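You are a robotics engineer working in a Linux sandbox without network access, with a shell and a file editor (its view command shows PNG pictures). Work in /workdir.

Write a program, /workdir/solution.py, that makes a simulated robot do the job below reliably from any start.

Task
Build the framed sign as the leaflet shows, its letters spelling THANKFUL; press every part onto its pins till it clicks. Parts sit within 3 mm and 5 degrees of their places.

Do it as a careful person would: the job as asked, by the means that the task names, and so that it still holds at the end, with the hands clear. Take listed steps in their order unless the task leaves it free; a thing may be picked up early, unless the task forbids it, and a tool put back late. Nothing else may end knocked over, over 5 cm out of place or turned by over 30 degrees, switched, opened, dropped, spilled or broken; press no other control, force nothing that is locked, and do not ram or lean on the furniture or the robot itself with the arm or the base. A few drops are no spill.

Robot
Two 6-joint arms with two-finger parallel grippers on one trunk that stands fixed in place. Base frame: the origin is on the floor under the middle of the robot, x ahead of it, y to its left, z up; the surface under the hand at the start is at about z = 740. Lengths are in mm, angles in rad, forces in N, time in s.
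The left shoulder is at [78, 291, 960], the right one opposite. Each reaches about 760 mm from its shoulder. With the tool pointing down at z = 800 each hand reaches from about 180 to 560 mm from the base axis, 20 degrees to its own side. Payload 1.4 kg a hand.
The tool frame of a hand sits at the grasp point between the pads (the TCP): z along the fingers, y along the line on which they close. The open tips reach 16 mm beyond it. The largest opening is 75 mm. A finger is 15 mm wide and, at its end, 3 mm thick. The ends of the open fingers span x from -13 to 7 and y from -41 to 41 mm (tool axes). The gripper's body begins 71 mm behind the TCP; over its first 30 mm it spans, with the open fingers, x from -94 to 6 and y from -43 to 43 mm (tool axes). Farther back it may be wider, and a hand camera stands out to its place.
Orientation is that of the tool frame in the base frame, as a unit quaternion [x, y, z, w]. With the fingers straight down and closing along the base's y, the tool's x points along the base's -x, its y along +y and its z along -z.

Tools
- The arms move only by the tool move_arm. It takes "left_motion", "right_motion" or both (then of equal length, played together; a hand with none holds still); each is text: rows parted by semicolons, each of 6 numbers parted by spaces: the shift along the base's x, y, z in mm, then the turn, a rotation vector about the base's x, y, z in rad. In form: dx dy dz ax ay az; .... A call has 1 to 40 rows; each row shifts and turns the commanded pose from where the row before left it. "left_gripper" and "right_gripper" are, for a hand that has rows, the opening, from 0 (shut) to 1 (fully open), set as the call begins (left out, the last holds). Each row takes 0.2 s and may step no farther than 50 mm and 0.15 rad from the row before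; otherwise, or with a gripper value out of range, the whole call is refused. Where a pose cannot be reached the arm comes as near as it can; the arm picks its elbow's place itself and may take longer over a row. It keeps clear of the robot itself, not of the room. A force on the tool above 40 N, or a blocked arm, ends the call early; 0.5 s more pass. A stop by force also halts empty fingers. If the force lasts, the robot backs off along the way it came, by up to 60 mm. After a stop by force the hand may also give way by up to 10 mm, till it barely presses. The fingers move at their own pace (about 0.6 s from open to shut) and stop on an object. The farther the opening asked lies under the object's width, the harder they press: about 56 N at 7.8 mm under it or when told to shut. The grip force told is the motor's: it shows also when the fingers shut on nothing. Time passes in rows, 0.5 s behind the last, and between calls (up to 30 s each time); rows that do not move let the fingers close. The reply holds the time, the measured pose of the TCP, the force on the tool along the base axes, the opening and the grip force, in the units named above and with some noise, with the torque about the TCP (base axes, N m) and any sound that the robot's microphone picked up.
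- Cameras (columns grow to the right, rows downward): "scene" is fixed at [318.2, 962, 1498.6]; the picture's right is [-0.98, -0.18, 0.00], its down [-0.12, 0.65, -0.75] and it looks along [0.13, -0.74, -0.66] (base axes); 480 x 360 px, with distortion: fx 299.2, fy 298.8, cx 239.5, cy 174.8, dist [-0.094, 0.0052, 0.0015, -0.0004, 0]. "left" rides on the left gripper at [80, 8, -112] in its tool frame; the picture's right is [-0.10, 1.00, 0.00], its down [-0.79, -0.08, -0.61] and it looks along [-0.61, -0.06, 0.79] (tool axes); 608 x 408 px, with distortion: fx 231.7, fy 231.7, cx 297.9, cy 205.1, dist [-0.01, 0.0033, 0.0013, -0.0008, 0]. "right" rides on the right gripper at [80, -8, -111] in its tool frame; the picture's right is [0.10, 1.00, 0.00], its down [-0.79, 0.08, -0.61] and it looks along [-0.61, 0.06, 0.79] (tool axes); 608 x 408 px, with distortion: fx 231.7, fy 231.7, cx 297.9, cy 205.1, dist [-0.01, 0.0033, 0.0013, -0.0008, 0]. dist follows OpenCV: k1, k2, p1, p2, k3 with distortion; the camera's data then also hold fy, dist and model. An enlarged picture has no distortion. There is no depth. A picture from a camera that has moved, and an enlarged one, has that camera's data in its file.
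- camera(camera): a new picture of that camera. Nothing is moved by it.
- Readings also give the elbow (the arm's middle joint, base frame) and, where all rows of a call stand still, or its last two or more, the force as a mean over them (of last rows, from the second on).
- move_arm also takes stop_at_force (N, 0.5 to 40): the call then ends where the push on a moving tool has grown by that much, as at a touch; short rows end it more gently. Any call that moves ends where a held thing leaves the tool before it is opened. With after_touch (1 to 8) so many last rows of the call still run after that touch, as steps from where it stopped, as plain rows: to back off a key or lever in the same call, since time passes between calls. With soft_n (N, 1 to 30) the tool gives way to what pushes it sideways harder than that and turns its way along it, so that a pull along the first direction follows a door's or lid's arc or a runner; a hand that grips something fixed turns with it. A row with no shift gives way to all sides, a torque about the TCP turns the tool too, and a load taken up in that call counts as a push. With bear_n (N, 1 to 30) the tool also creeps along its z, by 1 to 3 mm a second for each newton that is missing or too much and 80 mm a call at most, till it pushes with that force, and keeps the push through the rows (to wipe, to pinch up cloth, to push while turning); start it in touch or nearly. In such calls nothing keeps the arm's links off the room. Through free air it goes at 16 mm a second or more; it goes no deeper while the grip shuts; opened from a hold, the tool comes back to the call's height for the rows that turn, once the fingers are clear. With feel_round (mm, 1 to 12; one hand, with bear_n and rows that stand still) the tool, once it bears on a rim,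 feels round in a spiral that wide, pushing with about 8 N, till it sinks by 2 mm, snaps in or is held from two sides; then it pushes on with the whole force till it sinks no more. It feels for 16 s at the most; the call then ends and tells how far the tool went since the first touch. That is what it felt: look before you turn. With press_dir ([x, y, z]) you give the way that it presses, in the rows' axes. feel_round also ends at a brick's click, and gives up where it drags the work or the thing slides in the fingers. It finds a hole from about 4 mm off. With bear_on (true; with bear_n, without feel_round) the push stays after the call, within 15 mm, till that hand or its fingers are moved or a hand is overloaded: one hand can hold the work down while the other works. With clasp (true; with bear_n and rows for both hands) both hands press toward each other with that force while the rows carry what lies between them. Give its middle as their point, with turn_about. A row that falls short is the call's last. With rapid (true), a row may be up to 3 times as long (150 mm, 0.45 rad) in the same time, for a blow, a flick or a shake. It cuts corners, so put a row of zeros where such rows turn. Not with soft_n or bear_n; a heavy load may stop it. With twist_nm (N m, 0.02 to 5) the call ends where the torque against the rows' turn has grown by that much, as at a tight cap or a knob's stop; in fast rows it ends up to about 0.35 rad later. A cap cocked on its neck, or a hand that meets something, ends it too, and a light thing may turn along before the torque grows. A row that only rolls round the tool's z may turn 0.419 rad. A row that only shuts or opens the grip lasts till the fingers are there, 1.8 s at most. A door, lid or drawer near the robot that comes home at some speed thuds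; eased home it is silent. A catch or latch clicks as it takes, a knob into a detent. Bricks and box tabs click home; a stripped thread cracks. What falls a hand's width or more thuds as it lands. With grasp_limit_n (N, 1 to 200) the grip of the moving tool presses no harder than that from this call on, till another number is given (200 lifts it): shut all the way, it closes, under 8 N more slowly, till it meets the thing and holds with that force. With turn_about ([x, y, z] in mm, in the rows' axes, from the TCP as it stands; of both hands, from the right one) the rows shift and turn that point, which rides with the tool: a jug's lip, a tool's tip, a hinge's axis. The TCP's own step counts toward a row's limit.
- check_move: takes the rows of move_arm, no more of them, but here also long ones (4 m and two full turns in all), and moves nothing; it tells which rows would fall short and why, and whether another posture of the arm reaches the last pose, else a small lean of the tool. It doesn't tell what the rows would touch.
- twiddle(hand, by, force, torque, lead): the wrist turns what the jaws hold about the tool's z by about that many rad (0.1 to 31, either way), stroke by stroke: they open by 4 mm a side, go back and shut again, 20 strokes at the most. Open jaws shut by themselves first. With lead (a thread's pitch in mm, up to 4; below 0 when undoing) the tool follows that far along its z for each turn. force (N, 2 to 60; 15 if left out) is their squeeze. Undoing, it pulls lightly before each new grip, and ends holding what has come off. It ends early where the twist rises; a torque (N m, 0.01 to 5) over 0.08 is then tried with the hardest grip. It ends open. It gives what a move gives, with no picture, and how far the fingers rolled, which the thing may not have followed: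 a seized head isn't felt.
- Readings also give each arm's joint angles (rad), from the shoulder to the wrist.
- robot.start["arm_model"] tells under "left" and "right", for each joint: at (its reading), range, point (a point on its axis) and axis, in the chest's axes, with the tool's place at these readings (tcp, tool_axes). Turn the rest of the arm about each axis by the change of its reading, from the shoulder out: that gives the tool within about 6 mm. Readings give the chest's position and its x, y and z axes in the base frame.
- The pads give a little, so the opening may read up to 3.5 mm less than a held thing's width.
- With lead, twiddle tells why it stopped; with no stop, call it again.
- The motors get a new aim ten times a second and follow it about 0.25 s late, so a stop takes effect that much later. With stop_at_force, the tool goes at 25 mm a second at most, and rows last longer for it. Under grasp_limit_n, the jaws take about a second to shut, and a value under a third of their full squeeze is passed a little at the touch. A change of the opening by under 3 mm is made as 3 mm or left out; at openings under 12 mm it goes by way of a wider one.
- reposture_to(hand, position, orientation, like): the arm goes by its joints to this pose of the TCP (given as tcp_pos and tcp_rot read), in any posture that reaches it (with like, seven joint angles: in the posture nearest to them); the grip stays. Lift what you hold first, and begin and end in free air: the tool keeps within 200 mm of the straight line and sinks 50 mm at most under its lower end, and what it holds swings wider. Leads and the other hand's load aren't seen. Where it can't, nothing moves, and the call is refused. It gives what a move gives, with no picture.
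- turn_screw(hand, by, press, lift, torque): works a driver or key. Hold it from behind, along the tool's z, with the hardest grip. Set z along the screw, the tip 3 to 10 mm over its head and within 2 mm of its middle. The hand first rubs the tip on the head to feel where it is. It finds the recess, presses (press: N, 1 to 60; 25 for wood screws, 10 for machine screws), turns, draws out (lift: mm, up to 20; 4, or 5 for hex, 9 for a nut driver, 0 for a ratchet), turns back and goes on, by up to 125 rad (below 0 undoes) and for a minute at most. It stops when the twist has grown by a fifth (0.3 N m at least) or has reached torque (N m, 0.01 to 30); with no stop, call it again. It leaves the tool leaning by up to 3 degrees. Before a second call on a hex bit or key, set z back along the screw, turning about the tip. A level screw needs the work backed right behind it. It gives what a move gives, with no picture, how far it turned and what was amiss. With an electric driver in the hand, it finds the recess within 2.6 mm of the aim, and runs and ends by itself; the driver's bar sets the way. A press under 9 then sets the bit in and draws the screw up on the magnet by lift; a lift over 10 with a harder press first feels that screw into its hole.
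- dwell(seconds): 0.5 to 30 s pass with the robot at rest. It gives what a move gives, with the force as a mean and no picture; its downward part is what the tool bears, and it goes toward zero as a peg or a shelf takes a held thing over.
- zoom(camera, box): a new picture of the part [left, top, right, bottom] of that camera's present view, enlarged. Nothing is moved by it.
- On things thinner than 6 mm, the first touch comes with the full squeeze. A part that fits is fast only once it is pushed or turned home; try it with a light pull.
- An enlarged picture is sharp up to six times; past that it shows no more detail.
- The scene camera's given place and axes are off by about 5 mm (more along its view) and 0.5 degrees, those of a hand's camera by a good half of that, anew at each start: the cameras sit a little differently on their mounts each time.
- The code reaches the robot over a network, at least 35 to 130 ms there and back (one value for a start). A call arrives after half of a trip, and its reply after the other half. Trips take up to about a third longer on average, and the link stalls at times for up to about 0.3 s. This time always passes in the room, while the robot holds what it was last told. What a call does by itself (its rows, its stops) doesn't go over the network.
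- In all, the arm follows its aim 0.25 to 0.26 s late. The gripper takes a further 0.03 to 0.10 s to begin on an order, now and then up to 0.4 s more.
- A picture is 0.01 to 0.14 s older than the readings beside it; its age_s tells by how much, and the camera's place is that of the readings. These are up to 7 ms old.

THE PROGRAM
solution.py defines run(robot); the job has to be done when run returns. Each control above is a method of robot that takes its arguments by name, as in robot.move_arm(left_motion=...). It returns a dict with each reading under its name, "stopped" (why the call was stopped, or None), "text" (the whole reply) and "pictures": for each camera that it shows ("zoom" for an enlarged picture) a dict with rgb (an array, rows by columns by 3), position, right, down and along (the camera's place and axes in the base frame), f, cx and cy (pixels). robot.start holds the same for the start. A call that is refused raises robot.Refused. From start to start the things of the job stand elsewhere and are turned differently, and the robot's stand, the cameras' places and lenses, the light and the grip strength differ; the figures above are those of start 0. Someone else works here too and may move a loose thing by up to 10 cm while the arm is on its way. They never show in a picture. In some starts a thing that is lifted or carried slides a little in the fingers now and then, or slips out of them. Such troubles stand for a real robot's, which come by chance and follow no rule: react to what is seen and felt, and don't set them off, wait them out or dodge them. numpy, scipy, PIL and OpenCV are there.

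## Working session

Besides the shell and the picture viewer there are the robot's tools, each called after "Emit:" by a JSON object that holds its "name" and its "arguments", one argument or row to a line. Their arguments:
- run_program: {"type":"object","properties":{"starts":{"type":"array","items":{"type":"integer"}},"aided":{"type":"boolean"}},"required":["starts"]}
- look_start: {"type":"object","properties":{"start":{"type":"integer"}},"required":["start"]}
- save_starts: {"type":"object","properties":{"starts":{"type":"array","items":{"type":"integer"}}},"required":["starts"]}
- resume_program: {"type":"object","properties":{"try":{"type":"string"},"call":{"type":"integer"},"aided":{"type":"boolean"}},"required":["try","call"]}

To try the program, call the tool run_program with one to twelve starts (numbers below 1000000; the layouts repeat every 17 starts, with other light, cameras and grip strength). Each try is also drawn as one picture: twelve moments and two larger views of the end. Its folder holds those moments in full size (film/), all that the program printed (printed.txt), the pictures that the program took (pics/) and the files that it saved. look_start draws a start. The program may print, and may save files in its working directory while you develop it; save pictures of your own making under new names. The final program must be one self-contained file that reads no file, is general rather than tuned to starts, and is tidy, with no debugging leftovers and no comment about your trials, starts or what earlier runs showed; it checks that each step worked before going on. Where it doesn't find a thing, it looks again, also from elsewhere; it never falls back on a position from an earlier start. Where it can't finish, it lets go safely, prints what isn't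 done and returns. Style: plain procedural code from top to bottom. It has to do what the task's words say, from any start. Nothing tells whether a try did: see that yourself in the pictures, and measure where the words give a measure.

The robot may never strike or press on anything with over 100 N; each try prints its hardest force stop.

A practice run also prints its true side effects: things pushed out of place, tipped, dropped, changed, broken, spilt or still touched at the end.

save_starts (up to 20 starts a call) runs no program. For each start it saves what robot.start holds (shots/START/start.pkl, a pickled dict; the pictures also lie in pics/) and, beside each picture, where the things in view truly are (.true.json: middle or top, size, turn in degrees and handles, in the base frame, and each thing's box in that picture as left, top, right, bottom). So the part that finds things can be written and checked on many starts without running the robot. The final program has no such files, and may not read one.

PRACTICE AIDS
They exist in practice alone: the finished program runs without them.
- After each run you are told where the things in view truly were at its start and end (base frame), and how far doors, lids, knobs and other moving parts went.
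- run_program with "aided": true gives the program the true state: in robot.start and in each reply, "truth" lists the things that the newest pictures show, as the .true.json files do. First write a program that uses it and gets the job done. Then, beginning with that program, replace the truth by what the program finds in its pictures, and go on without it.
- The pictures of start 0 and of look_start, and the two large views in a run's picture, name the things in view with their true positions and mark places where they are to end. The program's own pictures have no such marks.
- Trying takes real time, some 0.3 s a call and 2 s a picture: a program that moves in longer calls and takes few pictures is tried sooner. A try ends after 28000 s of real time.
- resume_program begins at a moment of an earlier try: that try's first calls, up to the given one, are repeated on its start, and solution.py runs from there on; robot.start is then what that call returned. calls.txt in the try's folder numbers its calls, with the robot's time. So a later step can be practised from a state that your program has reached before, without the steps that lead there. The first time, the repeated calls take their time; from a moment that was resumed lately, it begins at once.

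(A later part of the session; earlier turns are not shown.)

View /workdir/tmp/m.png

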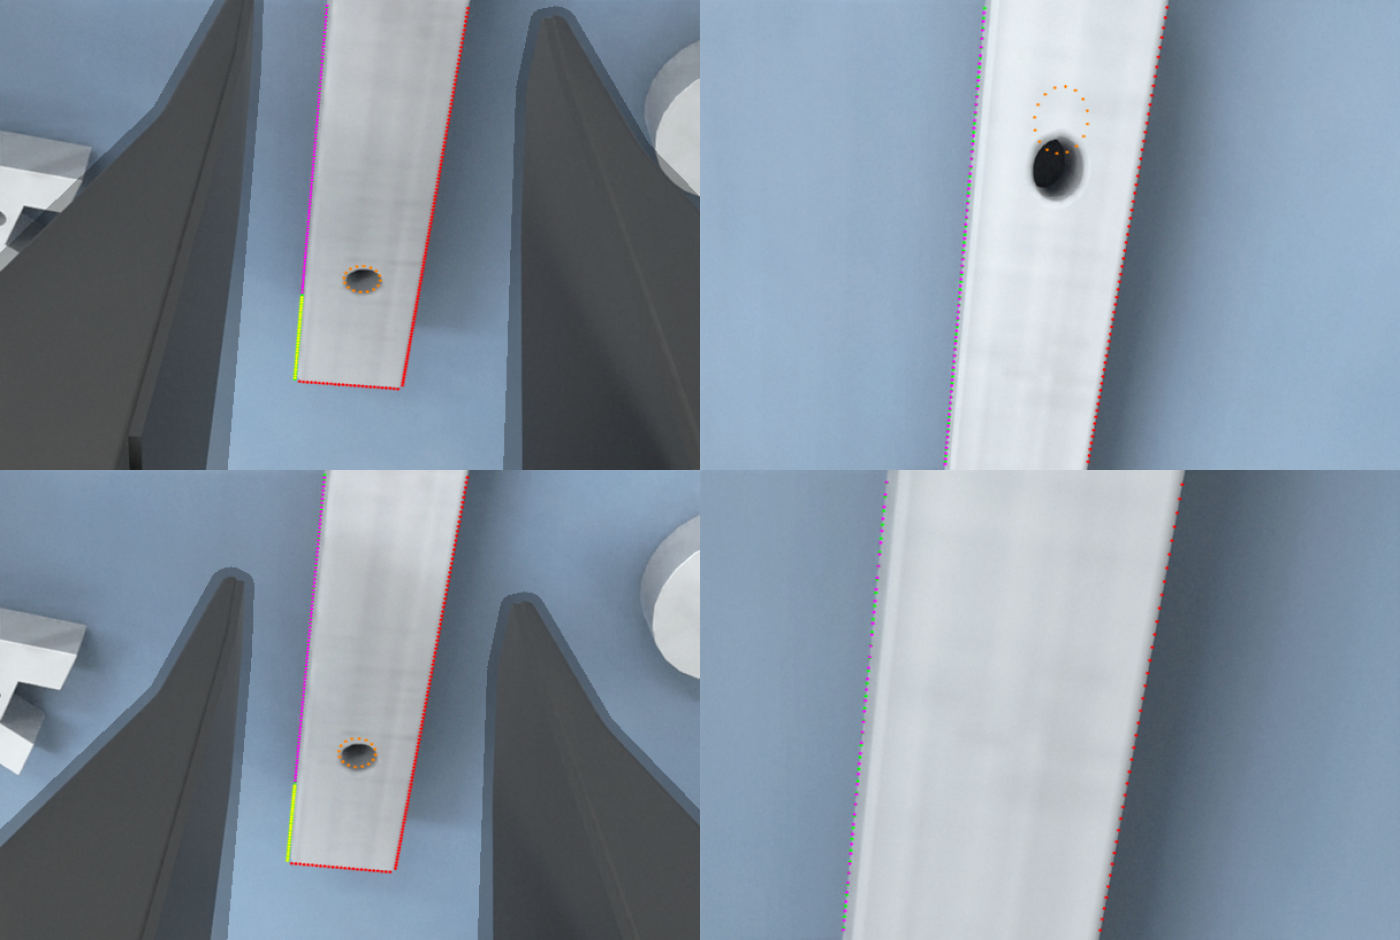

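```bash
cd /workdir && ls && wc -l src/*.py dev/*.py && cat mk.sh && cat src/a_geo.py src/b_kit.py
```

```text
dev
mk.sh
pics
runs
shots
solution.py
src
start0
tmp
    91 src/a_geo.py
   107 src/b_kit.py
    72 src/c_arm.py
   196 src/d_fit.py
   149 src/e_move.py
   175 src/f_see.py
   393 src/g_find.py
   142 src/h_hand.py
   202 src/i_plan.py
   293 src/j_act.py
    76 src/k_run.py
    61 dev/dbg.py
    18 dev/e1.py
    30 dev/e2.py
    10 dev/e3.py
    53 dev/full.py
    85 dev/k0.py
    17 dev/lay.py
    27 dev/m0.py
    35 dev/m1.py
    46 dev/mock.py
    10 dev/mont.py
    41 dev/replay.py
    10 dev/show.py
    23 dev/stiff.py
    36 dev/t1.py
    10 dev/t2.py
    37 dev/t3.py
    14 dev/t4.py
    89 dev/t5.py
    17 dev/t6.py
   148 dev/v0.py
  2713 total
#!/bin/bash
# usage: mk.sh dev/test.py [state.pkl]
cd /workdir; cat src/[a-y]_*.py dev/dbg.py $1 > solution.py
if [ -n "$2" ]; then python - "$2" >> solution.py <<'P'
import sys,base64,zlib
print('RESUME=%r'%base64.b64encode(zlib.compress(open(sys.argv[1],'rb').read())))
P
else echo 'RESUME=None' >> solution.py; fi
python -c "import solution"
import cv2
import numpy as np
from scipy.optimize import least_squares
from scipy.spatial.transform import Rotation

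TABLE = 740.0
HANDS = ('left', 'right')
EYE = np.eye(4)


# ---------------------------------------------------------------- poses

def turn(v):
    return Rotation.from_rotvec(v).as_matrix()


def turn_of(R):
    return Rotation.from_matrix(R).as_rotvec()


def about(axis, angle):
    """Rotation matrices about the x, y or z axis (0, 1, 2) for any array of angles."""
    c, s = np.cos(angle), np.sin(angle)
    R = np.zeros(np.shape(angle) + (3, 3))
    i, j = (axis + 1) % 3, (axis + 2) % 3
    R[..., axis, axis], R[..., i, i], R[..., j, j], R[..., j, i], R[..., i, j] = 1, c, c, s, -s
    return R


def pose(R, p):
    T = np.zeros(np.broadcast_shapes(np.shape(R)[:-2], np.shape(p)[:-1]) + (4, 4))
    T[..., :3, :3], T[..., :3, 3], T[..., 3, 3] = R, p, 1
    return T


def inv(T):
    R = np.swapaxes(T[..., :3, :3], -1, -2)
    return pose(R, -(R @ T[..., :3, 3:])[..., 0])


def flat(x, y, yaw=0.0, z=TABLE):
    return pose(about(2, yaw), np.stack(np.broadcast_arrays(x, y, z), -1))


def yaw_of(T):
    return np.arctan2(T[..., 1, 0], T[..., 0, 0])


def levelled(T, z=TABLE):
    return flat(T[0, 3], T[1, 3], yaw_of(T), z)


def raised(T, dz):
    return flat(0, 0, 0, dz) @ T


def place(T, P):
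    """The points P, given in the frame T, in the frame that T is given in."""
    P = np.asarray(P, float)
    if P.ndim == 1:
        return T[..., :3, :3] @ P + T[..., :3, 3]
    return P @ np.swapaxes(T[..., :3, :3], -1, -2) + T[..., None, :3, 3]


def moved(T, d, pivot):
    """T shifted by d[:3] and turned by the rotation vector d[3:] about the pivot."""
    R = turn(d[3:])
    return pose(R, pivot + d[:3] - R @ pivot) @ T


def offset(A, B):
    """Shift and rotation vector that lead from the pose A to the pose B."""
    return np.r_[B[:3, 3] - A[:3, 3], turn_of(B[:3, :3] @ A[:3, :3].T)]


def blend(A, B, s):
    return moved(A, offset(A, B) * s, A[:3, 3])


def wrap(a):
    return (a + np.pi) % (2 * np.pi) - np.pi


def norm(v):
    return np.linalg.norm(v, axis=-1)


def downward(p, yaw=0.0, tilt=0.0, roll=0.0):
    """Tool pose at p, rolled about its own axis, with the fingers leaning from straight down toward yaw."""
    return pose(about(2, yaw) @ about(1, -tilt) @ about(2, roll) @ np.diag([-1.0, 1, -1]), p)


# ---------------------------------------------------------------- the kit
# Each part is an outline with a height, holes (x, y, radius) and pins (x, y, radius, height), in mm.

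def rect(a, b):
    return [(-a / 2, -b / 2), (a / 2, -b / 2), (a / 2, b / 2), (-a / 2, b / 2)]


def paired(items):
    return [(s * item[0],) + item[1:] for item in items for s in (-1, 1)]


def along(loop, step):
    """Points about step mm apart round the outline."""
    closed = np.vstack([loop, loop[:1]])
    length = np.r_[0, np.cumsum(norm(np.diff(closed, axis=0)))]
    return np.stack([np.interp(np.arange(0, length[-1], step), length, column) for column in closed.T], 1)


def make_shape(loops, height, holes=(), pins=()):
    loops = [np.array(loop, float) for loop in loops]
    low, high = loops[0].min(0), loops[0].max(0)
    inside = np.zeros(((high - low + 24) * 4).astype(int)[::-1], np.uint8)
    cv2.fillPoly(inside, [np.round((loop - low + 12) * 64).astype(np.int32) for loop in loops], 1, shift=4)
    depth = (cv2.distanceTransform(inside, cv2.DIST_L2, 5) - cv2.distanceTransform(1 - inside, cv2.DIST_L2, 5)) / 4
    holes, pins = np.array(holes, float).reshape(-1, 3), np.array(pins, float).reshape(-1, 4)
    top = height + max(pins[:, 3], default=0)
    box = np.array([(x, y, z) for z in (0, top) for x, y in rect(*(high - low)) + (low + high) / 2])
    filled = np.argwhere(inside)[:, ::-1] / 4 + low - 12
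    cloud = np.vstack([along(loops[0], 8), np.argwhere(inside[::48, ::48])[:, ::-1] * 12 + low - 12])
    return dict(loops=loops, h=height, top=top, holes=holes, pins=pins, low=low, high=high, depth=depth, box=box,
                radius=norm(loops[0]).max(), centre=filled.mean(0), cloud=np.c_[cloud, np.full(len(cloud), 2)])


def depth_in(shape, xy):
    """How deep the points lie inside the outline; negative outside, down to about -12."""
    ij = np.round((xy - shape['low'] + 12) * 4).astype(int)
    rows, columns = shape['depth'].shape
    return shape['depth'][np.clip(ij[..., 1], 0, rows - 1), np.clip(ij[..., 0], 0, columns - 1)]


WORD = 'THANKFUL'
ARC = np.linspace(0, np.pi, 13)
LETTER_OUTLINES = {
    'T': [[(-4.5, -22), (4.5, -22), (4.5, 13), (16.5, 13), (16.5, 22), (-16.5, 22), (-16.5, 13), (-4.5, 13)]],
    'H': [[(-16.5, -22), (-7.5, -22), (-7.5, -4.5), (7.5, -4.5), (7.5, -22), (16.5, -22), (16.5, 22), (7.5, 22),
           (7.5, 4.5), (-7.5, 4.5), (-7.5, 22), (-16.5, 22)]],
    'A': [[(-17.5, -22), (-7.9, -22), (-5.9, -14), (5.9, -14), (7.9, -22), (17.5, -22), (5.6, 22), (-5.6, 22)],
          [(-3.9, -6), (0, 10), (3.9, -6)]],
    'N': [[(-16.5, -22), (-7.5, -22), (-7.5, 4.1), (7.7, -22), (16.5, -22), (16.5, 22), (7.5, 22), (7.5, -4.1),
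           (-7.7, 22), (-16.5, 22)]],
    'K': [[(-16, -22), (-7, -22), (-7, -9.2), (-2.5, -3.2), (6.5, -22), (16.4, -22), (3.5, 5), (16, 22), (5, 22),
           (-7, 5.9), (-7, 22), (-16, 22)]],
    'F': [[(-16.5, -22), (-7.5, -22), (-7.5, -5.5), (11.5, -5.5), (11.5, 3.5), (-7.5, 3.5), (-7.5, 13), (16.5, 13),
           (16.5, 22), (-16.5, 22)]],
    'U': [[(-16.5, 22), *zip(-16.5 * np.cos(ARC), -5.5 - 16.5 * np.sin(ARC)), (16.5, 22), (7.5, 22),
           *zip(7.5 * np.cos(ARC), -5.5 - 7.5 * np.sin(ARC)), (-7.5, 22)]],
    'L': [[(-16.5, -22), (16.5, -22), (16.5, -13), (-7.5, -13), (-7.5, 22), (-16.5, 22)]]}
LETTER_HOLES = {'T': [(0, 16.5), (0, -16.5)], 'H': [(-12, 15), (12, -15)], 'A': [(0, 16.3), (0, -10)],
                'N': [(-12, 15), (12, -15)], 'K': [(-11.5, 15), (-11.5, -15)], 'F': [(10, 17.5), (-12, -15)],
                'U': [(-12, 14), (12, 14)], 'L': [(-12, 15), (10, -17.5)]}
LETTER_AT = {letter: (i - 3.5) * 38 for i, letter in enumerate(WORD)}
SPRIG = np.array([
    (-50.7, 8.0), (-46.0, 3.2), (-39.7, -0.6), (-34.4, -2.6), (-29.3, -3.3), (-23.8, -2.7), (-18.8, -1.0),
    (-18.2, -2.0), (-23.6, -5.1), (-28.8, -9.4), (-32.7, -14.5), (-26.7, -15.4), (-19.4, -14.9), (-12.9, -13.1),
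    (-6.9, -9.5), (-1.7, -3.6), (7.0, -4.5), (7.2, -5.2), (2.3, -9.2), (-2.0, -14.8), (-4.7, -21.0), (2.6, -20.4),
    (10.1, -17.9), (15.5, -14.1), (18.9, -10.0), (21.0, -5.9), (29.7, -6.7), (29.9, -7.6), (25.9, -11.4),
    (22.9, -15.8), (21.2, -20.0), (27.6, -19.0), (33.9, -16.2), (38.1, -12.4), (40.9, -8.0), (46.3, -8.6),
    (48.1, -7.8), (48.9, -5.8), (47.9, -4.0), (46.6, -3.4), (26.6, -1.0), (24.7, 4.8), (21.2, 9.7), (16.6, 13.2),
    (10.6, 15.9), (5.2, 17.0), (6.3, 11.5), (9.1, 5.4), (12.5, 1.0), (12.0, 0.5), (3.5, 1.3), (1.7, 6.5),
    (-1.7, 11.4), (-6.4, 15.0), (-13.0, 17.9), (-19.7, 19.0), (-18.5, 14.2), (-15.4, 8.4), (-11.8, 3.9),
    (-12.3, 3.3), (-18.2, 4.1), (-22.9, 7.9), (-27.8, 10.3), (-33.4, 11.5), (-39.5, 11.3), (-45.9, 10.0)])
HEART_SIDE = [(21.1 * np.sin(t) ** 3, 3.3 + 1.32 * (13 * np.cos(t) - 5 * np.cos(2 * t) - 2 * np.cos(3 * t) - np.cos(4 * t)))
              for t in np.radians(np.arange(150, 29, -12))]
HEART = [(0, -18.2), *HEART_SIDE, (0, 11.5), *[(-x, y) for x, y in HEART_SIDE[::-1]]]

SHAPES = {
    'board': make_shape([rect(360, 210)], 10, pins=paired([
        (120, 94, 3, 11.5), (120, -94, 3, 11.5), (169, 75, 3, 11.5), (169, -75, 3, 11.5),
        (120, 69.33, 3, 8.5), (135, 12, 3, 8.5), (147, -70.33, 3, 8.5)])),
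    'top plank': make_shape([rect(314, 54.4)], 9.6, paired([(120, 14, 3.35)]), paired([(10, 6, 1.8, 7.5)])),
    'bottom plank': make_shape([rect(314, 54.4)], 9.6, paired([(147, -15, 3.35)]),
                               paired([(115, 5.1, 1.8, 7.5), (67.85, 6.95, 1.8, 7.5)])),
    'word plank': make_shape([rect(314, 54.3)], 17.6, pins=[(LETTER_AT[letter] + x, y, 1.8, 7.5)
                                                            for letter in WORD for x, y in LETTER_HOLES[letter]]),
    'long rail': make_shape([rect(314, 21.8)], 24.9, paired([(120, 0, 3.4)])),
    'short rail': make_shape([rect(210, 21.8)], 24.9, paired([(75, 0, 3.4)])),
    'left sprig': make_shape([SPRIG], 9.9, [(-30.7, 4, 2.2), (16.4, 5.8, 2.2)]),
    'right sprig': make_shape([SPRIG[::-1] * (-1, 1)], 9.9, [(30.7, 4, 2.2), (-16.4, 5.8, 2.2)]),
    'heart': make_shape([HEART], 9.8, paired([(10, 6.25, 2.2)])),
    **{letter: make_shape(LETTER_OUTLINES[letter], 10.8, [(x, y, 2.2) for x, y in LETTER_HOLES[letter]])
       for letter in WORD}}
REVERSIBLE = ('long rail', 'short rail', 'H', 'N')

# The leaflet's steps: each part with its place on the board (x, y, turn, height of its underside).
STEPS = [
    [('top plank', flat(0, 55.33, 0, 10)), ('bottom plank', flat(0, -55.33, 0, 10))],
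    [('word plank', flat(0, 0, 0, 10))],
    [('long rail', flat(0, 94, 0, 10)), ('long rail', flat(0, -94, 0, 10))],
    [('short rail', flat(-169, 0, np.pi / 2, 10)), ('short rail', flat(169, 0, np.pi / 2, 10))],
    [(letter, flat(LETTER_AT[letter], 0, 0, 27.8)) for letter in WORD[:4]],
    [(letter, flat(LETTER_AT[letter], 0, 0, 27.8)) for letter in WORD[4:]],
    [('left sprig', flat(-84.3, -54.2, 0, 19.8)), ('right sprig', flat(84.3, -54.2, 0, 19.8))],
    [('heart', flat(0, 55.08, 0, 19.8))]]
SEATS = [seat for step in STEPS for seat in step]
KIT = ['board'] + [kind for kind, _ in SEATS]
```

```bash
cd /workdir && cat src/c_arm.py src/d_fit.py src/e_move.py
```

```text
# ---------------------------------------------------------------- arm model

BASE = {'left': np.array([60.0, 300, 960]), 'right': np.array([60.0, -300, 960])}
UPPER, FORE, WRIST, SHOULDER = 264.0, np.array([245.0, 0, 60]), 74.0, 20.0
HAND = np.array([44.0, 0, 166.3])
TOOL_AXES = np.array([[0.0, 0, 1], [0, 1, 0], [-1, 0, 0]])
STRAIGHT = np.arctan2(FORE[2], FORE[0])
JOINT_LOW = np.array([-2.0, -1.2, STRAIGHT, -1.53, -1.53, -2.055])
JOINT_HIGH = np.array([2.0, 2.0, 2.9, 1.53, 1.53, 2.055])
# Spread of the arm's errors: joint offsets, joint sag, base pose, tool pose.
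ERROR_SPREAD = np.array([.01, .03, .03, .07, .04, .07, 0, .02, .02, .02, .02, .01,
                         20, 20, 15, .015, .02, .005, 1, 1, 1, .006, .006, .006])

robot = None
arms = {}


def chain(hand, q):
    """Tool pose at the joint angles q, and the tool's lever about each joint under gravity."""
    R1 = about(2, q[..., 0])
    R2 = R1 @ about(1, q[..., 1])
    R3 = R2 @ about(1, q[..., 2] - np.pi / 2)
    R4 = R3 @ about(1, q[..., 3])
    R5 = R4 @ about(2, q[..., 4])
    R = R5 @ about(0, q[..., 5]) @ TOOL_AXES
    p2 = BASE[hand] + SHOULDER * R1[..., 0]
    p3 = p2 + UPPER * R2[..., 2]
    p4 = p3 + R3 @ FORE
    p5 = p4 + WRIST * R4[..., 0]
    p = p5 + R @ HAND
    axes = np.stack([R1[..., 2], R1[..., 1], R1[..., 1], R1[..., 1], R4[..., 2], R5[..., 0]], -2)
    lever = np.cross(axes, p[..., None, :] - np.stack([p2, p2, p3, p4, p5, p5], -2))[..., 2]
    return pose(R, p), lever / 300


def joints(hand, T):
    """Joint angles for the tool pose T, and how many mm the arm could still stretch."""
    w = place(T, -HAND) - BASE[hand]
    q1 = np.arctan2(w[..., 1], w[..., 0])
    M = about(2, -q1) @ T[..., :3, :3] @ TOOL_AXES.T
    pitch = np.arctan2(-M[..., 2, 0], M[..., 0, 0])
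    pitch = np.where(pitch < -1.5, pitch + 2 * np.pi, pitch)
    r = norm(w[..., :2]) - SHOULDER - WRIST * np.cos(pitch)
    z = w[..., 2] + WRIST * np.sin(pitch)
    fore, span = norm(FORE), np.hypot(r, z)
    bend = np.arccos(np.clip((span ** 2 - UPPER ** 2 - fore ** 2) / (2 * UPPER * fore), -1, 1))
    q2 = np.arctan2(r, z) - np.arctan2(fore * np.sin(bend), UPPER + fore * np.cos(bend))
    q3 = bend + STRAIGHT
    q = [q1, q2, q3, pitch - q2 - q3 + np.pi / 2, np.arcsin(np.clip(M[..., 1, 0], -1, 1)),
         np.arctan2(-M[..., 1, 2], M[..., 1, 1])]
    return np.stack(q, -1), UPPER + fore - span


def true_pose(hand, read, x=None):
    """Where the tool truly is when its pose is read as given; x holds the arm's errors."""
    x = arms[hand]['error'] if x is None else x
    q = joints(hand, read)[0]
    nominal, lever = chain(hand, q)
    T = chain(hand, q + x[:6] + x[6:12] * lever)[0] @ inv(nominal) @ read
    return moved(T, x[12:18], BASE[hand]) @ pose(turn(x[21:]), x[18:21])


def read_pose(hand, T):
    """The pose to command so that the tool truly comes to T."""
    read = T
    for _ in range(4):
        read = read @ inv(true_pose(hand, read)) @ T
        R = read[..., :3, :3]
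        read = pose(1.5 * R - .5 * R @ np.swapaxes(R, -1, -2) @ R, read[..., :3, 3])
    return read


# ---------------------------------------------------------------- fitting shapes to pictures
# A picture holds its pixels, focal length f, centre c, camera pose T and a mask of the gripper.

OUTLINE, CREASE, FOOT, UPRIGHT, HOLE, PIN = range(6)
EDGE_WEIGHT = np.array([1, .7, .3, .5, 1, .8])


def project(picture, X):
    Y = place(inv(picture['T']), X)
    return picture['c'] + picture['f'] * Y[..., :2] / np.maximum(Y[..., 2:], 1), Y[..., 2]


def in_view(picture, X, border=4):
    uv, depth = project(picture, X)
    rows, columns = picture['mask'].shape
    ok = (depth > 20) & (uv > border).all(-1) & (uv[..., 0] < columns - border - 1) & (uv[..., 1] < rows - border - 1)
    ok[ok] = ~picture['mask'][uv[ok][:, 1].astype(int), uv[ok][:, 0].astype(int)]
    return ok


def hidden(shape, eye, P, margin):
    """Which of the points P the shape hides from the eye, all in the shape's frame."""
    ray = eye - P
    rise = np.maximum(ray[:, 2], 1e-3)
    near, far = np.clip(-P[:, 2] / rise, 0, 1), np.clip((shape['h'] - P[:, 2]) / rise, 0, 1)
    t = near[:, None] + (far - near)[:, None] * np.linspace(0, 1, 12)
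    out = (depth_in(shape, P[:, None, :2] + t[..., None] * ray[:, None, :2]).max(1) > -margin) & (far - near > 1e-3)
    if len(shape['pins']):
        to_pin = shape['pins'][None, :, :2] - P[:, None, :2]
        t = (to_pin * ray[:, None, :2]).sum(2) / ((ray[:, :2] ** 2).sum(1)[:, None] + 1e-9)
        t = np.clip(t, ((shape['h'] - P[:, 2]) / rise)[:, None],
                    (shape['h'] + shape['pins'][:, 3] - P[:, 2:]) / rise[:, None])
        crossing = norm(to_pin - t[..., None] * ray[:, None, :2]) < shape['pins'][:, 2] + .3
        out |= (crossing & (t > 0) & (norm(to_pin) > shape['pins'][:, 2] + .1)).any(1)
    return out


def edges(shape, eye, step):
    """Rows of point, tangent and kind along the shape's edges that face the eye."""
    rows, height = [], shape['h']

    def add(xy, z, tangent, kind):
        row = np.empty((len(xy), 7))
        row[:, :2], row[:, 2], row[:, 3:6], row[:, 6] = xy, z, tangent, kind
        rows.append(row)

    for loop in shape['loops']:
        side = np.roll(loop, -1, 0) - loop
        length = norm(side)
        tangent = np.c_[side / length[:, None], np.zeros(len(loop))]
        before = np.roll(tangent, 1, 0)
        facing = (eye[0] - loop[:, 0]) * tangent[:, 1] > (eye[1] - loop[:, 1]) * tangent[:, 0]
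        sharp = (tangent * before).sum(1) < .8
        starts = np.r_[0, np.cumsum(length)]
        way = np.arange(step / 2, starts[-1], step)
        i = np.searchsorted(starts, way) - 1
        way -= starts[i]
        keep = ~(sharp[i] & (way < .5) | np.roll(sharp, -1)[i] & (length[i] - way < .5))
        i, way = i[keep], way[keep]
        xy = loop[i] + tangent[i, :2] * way[:, None]
        add(xy, height, tangent[i], np.where(facing[i], CREASE, OUTLINE))
        add(xy[facing[i]], 0, tangent[i][facing[i]], FOOT)
        corners = loop[sharp & (np.cross(before, tangent)[:, 2] > 0) & (facing != np.roll(facing, 1))]
        z = np.arange(step / 2 + .5, height - .5, step)
        add(np.repeat(corners, len(z), 0), np.tile(z, len(corners)), (0, 0, 1), UPRIGHT)
    angle = np.arange(16) * np.pi / 8
    for x, y, radius in shape['holes']:
        add((x, y) + radius * np.c_[np.cos(angle), np.sin(angle)], height,
            np.c_[np.sin(angle), -np.cos(angle), 0 * angle], HOLE)
    if len(shape['pins']):
        pins = np.repeat(shape['pins'], 12, 0)
        angle = np.tile([-1.57] * 4 + [1.57] * 4 + [-.8, -.27, .27, .8], len(shape['pins']))
        angle += np.arctan2(eye[1] - pins[:, 1], eye[0] - pins[:, 0])
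        up = np.tile([.12, .28, .44, .6] * 2 + [0] * 4, len(shape['pins']))
        add(pins[:, :2] + pins[:, 2:3] * np.c_[np.cos(angle), np.sin(angle)], height + up * pins[:, 3],
            np.where(up[:, None] > 0, (0, 0, 1), np.c_[-np.sin(angle), np.cos(angle), 0 * angle]), PIN)
    return np.vstack(rows)


def solid(items, others=()):
    """Model of a rigid group of (kind, pose) items: gives the edge samples that a picture shows of it."""
    def model(T, picture, spacing=7.0):
        eye = picture['T'][:3, 3]
        group = [(SHAPES[kind], T @ Ti) for kind, Ti in items]
        rows = [np.empty((0, 8))]
        shown = []
        for i, (shape, W) in enumerate(group + [(SHAPES[kind], W) for kind, W in others]):
            uv, depth = project(picture, place(W, shape['box']))
            low, high = uv.min(0) - 6, uv.max(0) + 6
            if depth.max() < 20 or (high < 0).any() or (low > picture['mask'].shape[::-1]).any():
                continue
            shown.append((i, shape, inv(W), low, high))
            if i < len(group):
                local = place(inv(W), eye)
                distance = norm(local - np.r_[np.clip(local[:2], shape['low'], shape['high']), shape['h']])
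                E = edges(shape, local, np.clip(spacing * distance / picture['f'], .8, 6))
                rows.append(np.c_[place(W, E[:, :3]), E[:, 3:6] @ W[:3, :3].T, E[:, 6], np.full(len(E), i)])
        S = np.vstack(rows)
        S = S[in_view(picture, S[:, :3])]
        uv, keep = project(picture, S[:, :3])[0], np.ones(len(S), bool)
        for i, shape, back, low, high in shown:
            k = keep & (uv > low).all(1) & (uv < high).all(1)
            if k.any():
                keep[k] = ~hidden(shape, place(back, eye), place(back, S[k, :3]), -.35 if i < len(group) else 1)
        return S[keep]
    return model


def profiles(picture, S, reach, pivot):
    """Edge strength across each sample, and how many pixels the sample moves across with the pose."""
    X = S[:, :3]
    uv, depth = project(picture, X)
    tangent = project(picture, X + .1 * S[:, 3:6])[0] - uv
    tangent /= norm(tangent)[:, None] + 1e-9
    normal = np.c_[-tangent[:, 1], tangent[:, 0]]
    line = uv[:, None] + np.arange(-reach - 1, reach + 2)[:, None] * normal[:, None]
    colour = sum(cv2.remap(picture['pixels'], (line + k * tangent[:, None]).astype(np.float32), None,
                           cv2.INTER_LINEAR, borderMode=cv2.BORDER_REPLICATE) for k in (-1.5, 0, 1.5)) / 3
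    change = colour[:, 2:] - colour[:, :-2]
    light = change.mean(2, keepdims=True)
    strength = np.sqrt(light[..., 0] ** 2 + 3 * ((change - light) ** 2).sum(2))
    strength /= 10 * np.sqrt(colour.mean((1, 2)))[:, None] + 20
    slope = np.c_[normal, -((uv - picture['c']) * normal).sum(1) / picture['f']] * (picture['f'] / depth)[:, None]
    slope = slope @ picture['T'][:3, :3].T
    return strength, np.c_[slope, np.cross(X - pivot, slope)]


def nearest_edge(strength, expected, width):
    """Offset in pixels of the edge found near each expected offset, and how clear it is (0 to 1)."""
    reach, row = strength.shape[1] // 2, np.arange(len(strength))
    middle = strength[:, 1:-1]
    peak = np.where((middle >= strength[:, :-2]) & (middle > strength[:, 2:]), middle, 0)
    i = (peak / (peak + .1) * np.exp(-.5 * ((np.arange(1 - reach, reach) - expected[:, None]) / width) ** 2)).argmax(1)
    a, b, c = strength[row, i], strength[row, i + 1], strength[row, i + 2]
    return (i + 1 - reach + np.clip(.5 * (a - c) / np.minimum(a - 2 * b + c, -1e-6), -.5, .5),
            np.clip((peak[row, i] - .025) / .08, 0, 1))


def search(model, T, spread, pictures, pivot):
    """Random search, coarse to fine, for the change of pose that lays most samples on edges."""
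    rng, strengths, slopes = np.random.default_rng(0), [], []
    for picture in pictures:
        S = model(T, picture, 10.0)
        if len(S):
            S = S[rng.permutation(len(S))[:400 // len(pictures)]]
            sway = norm(profiles(picture, S, 1, pivot)[1] * spread)
            reach = int(np.clip(2.5 * np.percentile(sway, 90) + 4, 6, 120))
            strength, J = profiles(picture, S, reach, pivot)
            strength = np.maximum(strength - .02, 0)
            strengths.append(np.pad(strength / (strength + .1), ((0, 0), (120 - reach, 120 - reach))))
            slopes.append(J)
    if not slopes:
        return np.zeros(6)
    strength, J = np.vstack(strengths).astype(np.float32), np.vstack(slopes)
    blur = max(np.sqrt(((J * spread) ** 2).sum(1).mean()) / 5, 1)
    tries = np.vstack([np.zeros(6), rng.normal(size=(2500, 6)) * spread * 1.2])
    while True:
        soft = cv2.GaussianBlur(cv2.dilate(strength, np.ones((1, 2 * int(blur / 2) + 1))), (0, 1), blur * .7)
        hits = soft[np.arange(len(J)), np.clip(tries @ J.T + 120.5, 0, 240).astype(int)].mean(1)
        best = tries[np.argsort(.002 * ((tries / spread) ** 2).sum(1) - hits)[:60]]
        if blur < .9:
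            return best[0]
        scatter = np.linalg.inv(J.T @ J / len(J) / (blur * .45) ** 2 + np.diag(4 / spread ** 2))
        parents = best[rng.integers(0, 60, 1200) // rng.integers(1, 4, 1200)]
        tries = np.vstack([best, parents + rng.normal(size=(1200, 6)) @ np.linalg.cholesky(scatter).T])
        blur *= .72


def fit(model, guess, spread, pictures, pivot=None):
    """Pose near the guess at which the model lies on the pictures' edges, and how well it does."""
    spread = np.array(spread, float)
    pivot = guess[:3, 3] if pivot is None else np.asarray(pivot, float)
    d = search(model, guess, spread, pictures, pivot)
    for width in (2.5, 1.5, 1.2):
        seen = [(picture, model(moved(guess, d, pivot), picture)) for picture in pictures]
        seen = [(S, *profiles(picture, S, 8, pivot + d[:3])) for picture, S in seen if len(S)]
        if sum(len(S) for S, _, _ in seen) < 20:
            return dict(T=guess, score=0.0, marks=0.0, marked=0, good=0, count=0)
        S, strength, J = (np.vstack(column) for column in zip(*seen))
        kind, step = S[:, 6].astype(int), np.zeros(6)
        for _ in range(5):
            found, clear = nearest_edge(strength, J @ step, width * 1.3)
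            miss = found - J @ step
            weighted = (J * (clear * EDGE_WEIGHT[kind] / (1 + (2 * miss / width) ** 2) ** 2)[:, None]).T / 1.5 ** 2
            information = weighted @ J
            step += np.linalg.solve(information + np.diag(spread ** -2), weighted @ miss - (d + step) / spread ** 2)
        d = np.r_[d[:3] + step[:3], turn_of(turn(step[3:]) @ turn(d[3:]))]
    found, clear = nearest_edge(strength, J @ step, 1.5)
    good = (np.abs(found - J @ step) < 1.2) & (clear > .2)
    marks = kind >= HOLE
    return dict(T=moved(guess, d, pivot), pivot=pivot + d[:3], information=information, count=len(good),
                good=good.sum(), score=np.average(good, weights=EDGE_WEIGHT[kind]),
                marks=(good * clear)[marks].mean() if marks.any() else 0.0, marked=marks.sum(),
                error=np.sqrt(np.diag(np.linalg.inv(information + np.diag(spread ** -2)))))


# ---------------------------------------------------------------- moving

# One finger's silhouette (x, y outward from its pad, z in the tool frame), and convex bodies around the gripper.
TIP = 16.0
FINGER_EDGE = np.array([(7.8, 27.9, -62.8), (6.6, 7.6, -11.2), (6.5, 2.95, 15.6), (7.2, 1.75, 15.35), (5.95, 0, 16.2),
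                        (-4.75, 0, 16.1), (-28.9, 0, -12)])
FINGER_BODIES = [np.vstack([FINGER_EDGE[1:], (-4.75, 3, 15.6), (6.6, 0, -11.2), (-24, 5, -11.2)]),
                 np.array([(6.6, 7.6, -11.2), (6.6, 0, -11.2), (-28.9, 0, -12), (-24, 5, -11.2), (7.8, 28.5, -62),
                           (7.8, 0, -62), (-72, 0, -62), (-40, 24, -62), (7.8, 16, -100)])]
HOUSING = np.array([(x, y, z) for x in (-94, 9) for y in (-47, 47) for z in (-62, -122)], float)
FULL_GAP = 75.0


heard = []


def listen(reply):
    heard.extend(line for line in reply['text'].split('\n') if line.startswith('heard'))
    return reply


def take_readings(reply):
    for hand, arm in arms.items():
        arm['read'] = pose(Rotation.from_quat(reply[hand + '_tcp_rot']).as_matrix(), reply[hand + '_tcp_pos'])
        arm['gap'], arm['force'] = reply[hand + '_finger_gap'], np.array(reply[hand + '_force'])
    return reply


def tool_pose(hand):
    return true_pose(hand, arms[hand]['read'])


def margin(hand, T):
    """How far, roughly in mm, the arm stays from the limits of its reach and joints at the true poses T."""
    error = arms[hand]['error']
    q, slack = joints(hand, moved(T, -error[12:18], BASE[hand]))
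    shift = error[:6] + .5 * error[6:12]
    room = np.minimum(q - JOINT_LOW - np.maximum(shift, 0), JOINT_HIGH - q + np.minimum(shift, 0))
    room[..., 2] = JOINT_HIGH[2] - q[..., 2]
    return np.minimum(slack, 150 * room.min(-1))


def play(paths, **options):
    """Play each hand's poses, as they are to be read, one a row. The reply of a call that ended early has 'short' set."""
    for first in range(0, max(map(len, paths.values())), 40):
        chunks = {hand: [arms[hand]['command'], *poses[first:first + 40]] for hand, poses in paths.items()}
        rows = {hand + '_motion': ';'.join(' '.join('%.5f' % v for v in offset(a, b)) for a, b in zip(chunk, chunk[1:]))
                for hand, chunk in chunks.items()}
        reply = take_readings(listen(robot.move_arm(**rows, **options)))
        reply['short'] = bool(reply['stopped']) or 'out of reach' in reply['text']
        for hand, chunk in chunks.items():
            arms[hand]['command'] = arms[hand]['read'] if reply['short'] else chunk[-1]
        if reply['short']:
            break
    return reply


def send(hand, poses, gap=None, **options):
    if gap is not None:
        options[hand + '_gripper'] = float(np.clip(gap / FULL_GAP, 0, 1))
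    return play({hand: poses}, **options)


def in_rows(poses, step):
    """The dense path cut into rows of at most step mm, which ease in and out."""
    poses = np.array(poses)
    spin = turn_of(poses[1:, :3, :3] @ np.swapaxes(poses[:-1, :3, :3], 1, 2))
    length = np.r_[0, np.cumsum(np.maximum(norm(np.diff(poses[:, :3, 3], axis=0)), 330 * norm(spin)) + 1e-9)]
    count = int(length[-1] / step) + 1
    sizes = np.ones(count) if count < 3 else np.r_[.5, np.ones(count - 1), .5]
    at = np.interp(np.cumsum(sizes) / sizes.sum() * length[-1], length, np.arange(len(poses)))
    index = np.minimum(at.astype(int), len(poses) - 2)
    return [blend(poses[i], poses[i + 1], s - i) for i, s in zip(index, at)]


def go_straight(hand, T, step=15.0, **options):
    return send(hand, in_rows([arms[hand]['command'], read_pose(hand, T)], step), **options)


def set_gap(hand, gap, **options):
    return send(hand, [arms[hand]['command']] * 3, gap, **options)


def pulled_in(hand, poses):
    """The poses, with those beyond the arm's limits drawn toward its shoulder."""
    for _ in range(40):
        bad = margin(hand, poses) < 2
        if not bad.any():
            break
        inward = BASE[hand][:2] - poses[bad, :2, 3]
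        poses[bad, :2, 3] += 3 * inward / norm(inward)[:, None]
    return poses


def swing(hand, A, B, count=40):
    """Path from A to B round the arm's base, turning the tool the way that its wrist can follow."""
    qa, qb = joints(hand, A)[0], joints(hand, B)[0]
    spin = qb[0] - qa[0] - (qb[5] - qa[5])
    spin += wrap(np.arctan2(B[1, 1], B[0, 1]) - np.arctan2(A[1, 1], A[0, 1]) - spin)
    s = np.linspace(0, 1, count)
    R = about(2, s * spin) @ turn(s[:, None] * turn_of(about(2, -spin) @ B[:3, :3] @ A[:3, :3].T)) @ A[:3, :3]
    if np.abs(np.diff(joints(hand, pose(R, A[:3, 3] + np.outer(s, B[:3, 3] - A[:3, 3])))[0][:, 5])).max() > 1 \
            or min(-A[2, 2], -B[2, 2]) < np.cos(.75):
        R = chain(hand, qa + np.outer(s, qb - qa))[0][:, :3, :3]
    a, b = A[:3, 3] - BASE[hand], B[:3, 3] - BASE[hand]
    angle = np.interp(s, (0, 1), (np.arctan2(a[1], a[0]), np.arctan2(b[1], b[0])))
    radius = np.interp(s, (0, 1), (norm(a[:2]), norm(b[:2])))
    poses = pose(R, BASE[hand] + np.c_[radius * np.cos(angle), radius * np.sin(angle), a[2] + s * (b[2] - a[2])])
    poses[1:-1] = pulled_in(hand, poses[1:-1])
    return poses


def travel(hand, T, load=None, **options):
    """Up, across and down to the true pose T; the load's points keep clear of the parts, the stand and the leaflet."""
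    start = true_pose(hand, arms[hand]['command'])
    points = np.array([(0, 0, TIP)]) if load is None else load
    above = [raised(W, max(TABLE + 58 - place(W, points)[:, 2].mean(), 0)) for W in (start, T)]
    path = swing(hand, *(pulled_in(hand, W[None].copy())[0] if W[2, 3] > E[2, 3] else E for W, E in zip(above, (start, T))))
    if load is not None:
        X = place(path, load)
        path[:, 0, 3] += np.clip(np.where(np.abs(X[..., 1]) < 460, 180 - X[..., 0], 0).max(1), 0, None)
        path[:, 0, 3] -= np.clip(np.where(np.abs(X[..., 1]) < 330, X[..., 0] - 675, 0).max(1), 0, None)
    rows = in_rows([arms[hand]['command'], *read_pose(hand, np.array([*path, T]))], 38 if load is None else 28)
    reply = send(hand, rows, **options)
    if not reply['short'] and norm(offset(arms[hand]['read'], arms[hand]['command'])[:3]) > 12:
        arms[hand]['command'] = arms[hand]['read']
    return reply


def around_base(hand, radius, bearing, z, tilt=0.0, roll=0.0):
    """A tool pose in polar terms about the hand's shoulder; bearings grow toward the robot's middle."""
    side = 1 if hand == 'right' else -1
    xy = BASE[hand][:2] + radius * np.array([np.cos(bearing), side * np.sin(bearing)])
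    return downward(np.r_[xy, z], side * bearing, tilt, side * roll)


def park(hand):
    if not arms[hand]['stays']:
        travel(hand, around_base(hand, 240, -.9, 950))
        arms[hand]['stays'] = True


def bring(hand, T, **options):
    """Travel to T with the other arm out of the way."""
    park(HANDS[hand == 'left'])
    arms[hand]['stays'] = False
    return travel(hand, T, **options)
```

```bash
cd /workdir && cat src/f_see.py
```

```text
# ---------------------------------------------------------------- cameras and their calibration

parts = []
sightings = []
MAP_LOW, MAP_STEP = np.array([100.0, -900]), 5.0
table_seen = np.zeros((360, 180), np.int8)


def camera_pose(data):
    u, _, v = np.linalg.svd(np.array([data['right'], data['down'], data['along']]).T)
    return pose(u @ v, data['position'])


def hull_mask(picture, bodies, grow):
    mask = np.zeros(picture['pixels'].shape[:2], np.uint8)
    for X in bodies:
        uv, depth = project(picture, X)
        if depth.min() > 5:
            outline = cv2.convexHull(np.round(np.clip(uv, -2e4, 2e4)).astype(np.int32))
            cv2.fillPoly(mask, [outline], 1)
            cv2.polylines(mask, [outline], True, 1, int(2 * grow) + 1)
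    return mask > 0


def aim(picture):
    """Set the picture's camera pose and gripper mask from the present calibration."""
    hand = picture['hand']
    picture['T'] = arms[hand]['mount']
    fingers = [body * (1, s, 1) + (0, s * picture['gap'] / 2, 0) for body in FINGER_BODIES for s in (-1, 1)]
    picture['mask'] = hull_mask(picture, fingers + [HOUSING], 2 + picture['f'] / 170)
    picture['tool'] = true_pose(hand, picture['read'])
    picture['T'] = picture['tool'] @ arms[hand]['mount']
    return picture


def shoot(hand, points=None, border=8):
    """A picture of the whole view, or enlarged so that it just holds the given points."""
    arm = arms[hand]
    size, low, high = arm['size'], np.zeros(2), arm['size']
    if points is not None:
        uv = project(dict(arm['lens'], T=tool_pose(hand) @ arm['mount']), points)[0]
        low, high = np.clip(uv.min(0) - border, 0, size), np.clip(uv.max(0) + border, 0, size)
    half = size / 2 * np.clip(((high - low) / size).max(), 1 / 6, 1)
    middle = np.clip((low + high) / 2, half, size - half)
    box = [int(round(v)) for v in (*(middle - half), *(middle + half))]
    data = listen(robot.zoom(camera=hand, box=box))['pictures']['zoom']
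    camera = camera_pose(data)
    arm['shots'] += 1
    if arm['shots'] < 25:
        arm['told mount'] = blend(arm['told mount'], inv(arm['read']) @ camera, 1 / arm['shots'])
    return aim(dict(hand=hand, pixels=data['rgb'].astype(np.float32), f=data['f'], c=np.array([data['cx'], data['cy']]),
                    read=camera @ inv(arm['told mount']), gap=arm['gap']))


def fingers_model(T, picture, spacing=7.0):
    rows = []
    for s in (-1, 1):
        line = place(T, FINGER_EDGE * (1, s, 1) + (0, s * picture['gap'] / 2, 0))
        for a, b in zip(line, line[1:]):
            count = max(int(norm(b - a) * picture['f'] / 150 / spacing), 2)
            rows.append(np.c_[a + np.outer(np.arange(count) + .5, b - a) / count,
                              np.tile((b - a) / norm(b - a), (count, 1)), np.zeros((count, 2))])
    S = np.vstack(rows)
    return S[in_view(picture, S[:, :3])]


def calibrate_mount(hand):
    """Find how the camera truly sits, from how it sees the open fingers."""
    arm = arms[hand]
    corners = np.array([(x, y, z) for x, z in ((14, 24), (-12, -16)) for y in (-50, 50)], float)
    picture = shoot(hand, place(tool_pose(hand), corners))
    picture.update(T=arm['mount'], mask=np.zeros_like(picture['mask']))
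    ray = -arm['mount'][:3, 3] / norm(arm['mount'][:3, 3])
    found = max((fit(fingers_model, pose(np.eye(3), ray * depth), [2.5, 2.5, 2.5, .005, .005, .005], [picture],
                     arm['mount'][:3, 3]) for depth in (-6, 0, 6)), key=lambda f: f['score'])
    found = fit(fingers_model, found['T'], [1, 1, 1, .002, .002, .002], [picture], np.zeros(3))
    if found['score'] > .75:
        arm['mount'] = inv(found['T']) @ arm['mount']
    return found['score'] > .75


def blueness(picture):
    """How blue each pixel is next to the table: 0 on the table, about -0.4 on grey and white things."""
    smooth = cv2.GaussianBlur(picture['pixels'], (0, 0), .6 + picture['f'] / 2000) + 3
    blue = np.log(smooth[..., 2] / smooth[..., 0])
    arm = arms[picture['hand']]
    if 'table blue' not in arm:
        arm['table blue'] = np.median(blue[blue > np.percentile(blue, 92) - .12])
    return blue - arm['table blue']


def on_plane(picture, uv, T):
    """Where the pixels' rays meet the xy plane of the frame T, in that frame."""
    camera = inv(T) @ picture['T']
    rays = np.c_[(uv - picture['c']) / picture['f'], np.ones(len(uv))] @ camera[:3, :3].T
    return camera[:2, 3] + rays[:, :2] * (camera[2, 3] / np.maximum(-rays[:, 2:], .05))


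def note_sighting(part, found, picture):
    """Keep a fit of a part that lies flat on the table as evidence for the arm's calibration."""
    lever = np.eye(6)
    lever[:3, 3:] = np.cross(np.eye(3), found['pivot'] - picture['T'][:3, 3]).T
    play = lever @ np.diag(np.square([.4, .4, .4, .002, .002, .003])) @ lever.T
    covariance = np.linalg.inv(found['information'] + np.diag([1e-4] * 3 + [1] * 3)) + play
    sightings.append(dict(hand=picture['hand'], read=picture['read'], part=part,
                          seen=inv(picture['tool']) @ found['T'], pivot=place(inv(found['T']), found['pivot']),
                          weight=np.linalg.cholesky(np.linalg.inv(covariance)).T))


def calibrate_arms():
    """Adjust both arms' errors and the parts' places so that all sightings agree."""
    seen = [part for part in parts if any(s['part'] is part for s in sightings)]
    which = np.array([[s['part'] is part for part in seen].index(True) for s in sightings])
    hands, read, relative, pivot, weight = (np.array([s[key] for s in sightings])
                                            for key in ('hand', 'read', 'seen', 'pivot', 'weight'))
    usual = {hand: np.array([around_base(hand, 380, b, 850) for b in (-.5, .5)]) for hand in HANDS}
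    count = len(ERROR_SPREAD)

    def misfit(x):
        T, lying = np.empty_like(read), flat(*x[2 * count:].reshape(-1, 3).T)[which]
        priors = [x[:2 * count]]
        for hand, error in zip(HANDS, x[:2 * count].reshape(2, -1) * ERROR_SPREAD):
            mine = hands == hand
            true = true_pose(hand, np.concatenate([usual[hand], read[mine]]), error)
            T[mine] = true[2:] @ relative[mine]
            priors.append((true[:2, :3, 3] - usual[hand][:, :3, 3]).mean(0) / 4)
        miss = np.c_[((T - lying) @ np.c_[pivot, np.ones(len(T))][..., None])[:, :3, 0],
                     turn_of(T[:, :3, :3] @ np.swapaxes(lying[:, :3, :3], 1, 2))]
        return (weight @ miss[..., None])[..., 0], np.concatenate(priors)

    def residuals(x, trust):
        miss, priors = misfit(x)
        return np.r_[(miss * trust).ravel(), priors]

    x = np.concatenate([arms[hand]['error'] / np.maximum(ERROR_SPREAD, 1e-9) for hand in HANDS]
                       + [[*part['T'][:2, 3], yaw_of(part['T'])] for part in seen])
    trust = np.ones((len(sightings), 1))
    for _ in range(3):
        x = least_squares(residuals, x, args=(trust,), max_nfev=2, method='trf', x_scale='jac').x
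        trust = 1 / np.sqrt(1 + (norm(misfit(x)[0])[:, None] / 4) ** 2)
    for hand, error in zip(HANDS, x[:2 * count].reshape(2, -1) * ERROR_SPREAD):
        arms[hand]['error'] = error
    for part, lying in zip(seen, x[2 * count:].reshape(-1, 3)):
        part['T'] = flat(*lying)
    return norm(misfit(x)[0])


def viewpoints(hand, target, distance):
    """Tool poses from which the hand's camera sees the target clear of the fingers, best first."""
    to_target = target[:2] - BASE[hand][:2]
    heading, steep, far, tilt = (g.ravel() for g in np.meshgrid(
        np.arctan2(to_target[1], to_target[0]) + np.linspace(-1.8, 1.8, 13), np.radians([82, 72, 62, 53, 45, 38, 32]),
        distance * np.array([.85, 1, 1.2, 1.5, 1.9, 2.4]), [-.15, 0, .15, .3, .5, .7]))
    T = downward(np.zeros(3), heading, tilt)
    ray = np.c_[np.cos(heading) * np.cos(steep), np.sin(heading) * np.cos(steep), -np.sin(steep)]
    T[:, :3, 3] = target - far[:, None] * ray - T[:, :3, :3] @ arms[hand]['mount'][:3, 3]
    above_axis = np.arccos(arms[hand]['mount'][2, 2]) + tilt - (np.pi / 2 - steep)
    good = (above_axis > .24) & (above_axis < .5) & (T[:, 2, 3] > TABLE + 85) & (margin(hand, T) > 10) \
        & (T[:, 0, 3] > 215) & (T[:, 0, 3] < 600)
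    cost = 1.5 * np.abs(np.log(far / distance)) + 3 * (1 - np.sin(steep)) + .1 * np.abs(joints(hand, T)[0][:, 5])
    return T[good][np.argsort(cost[good])]


def another_view(views, used):
    """The first of the views whose camera looks from clearly elsewhere than in those used."""
    for T in views:
        if all(norm(offset(T, U) * (1, 1, 1, 200, 200, 200)) > 130 for U in used):
            used.append(T)
            return T


def nearer_hand(xy):
    return 'left' if xy[1] > 0 else 'right'
```

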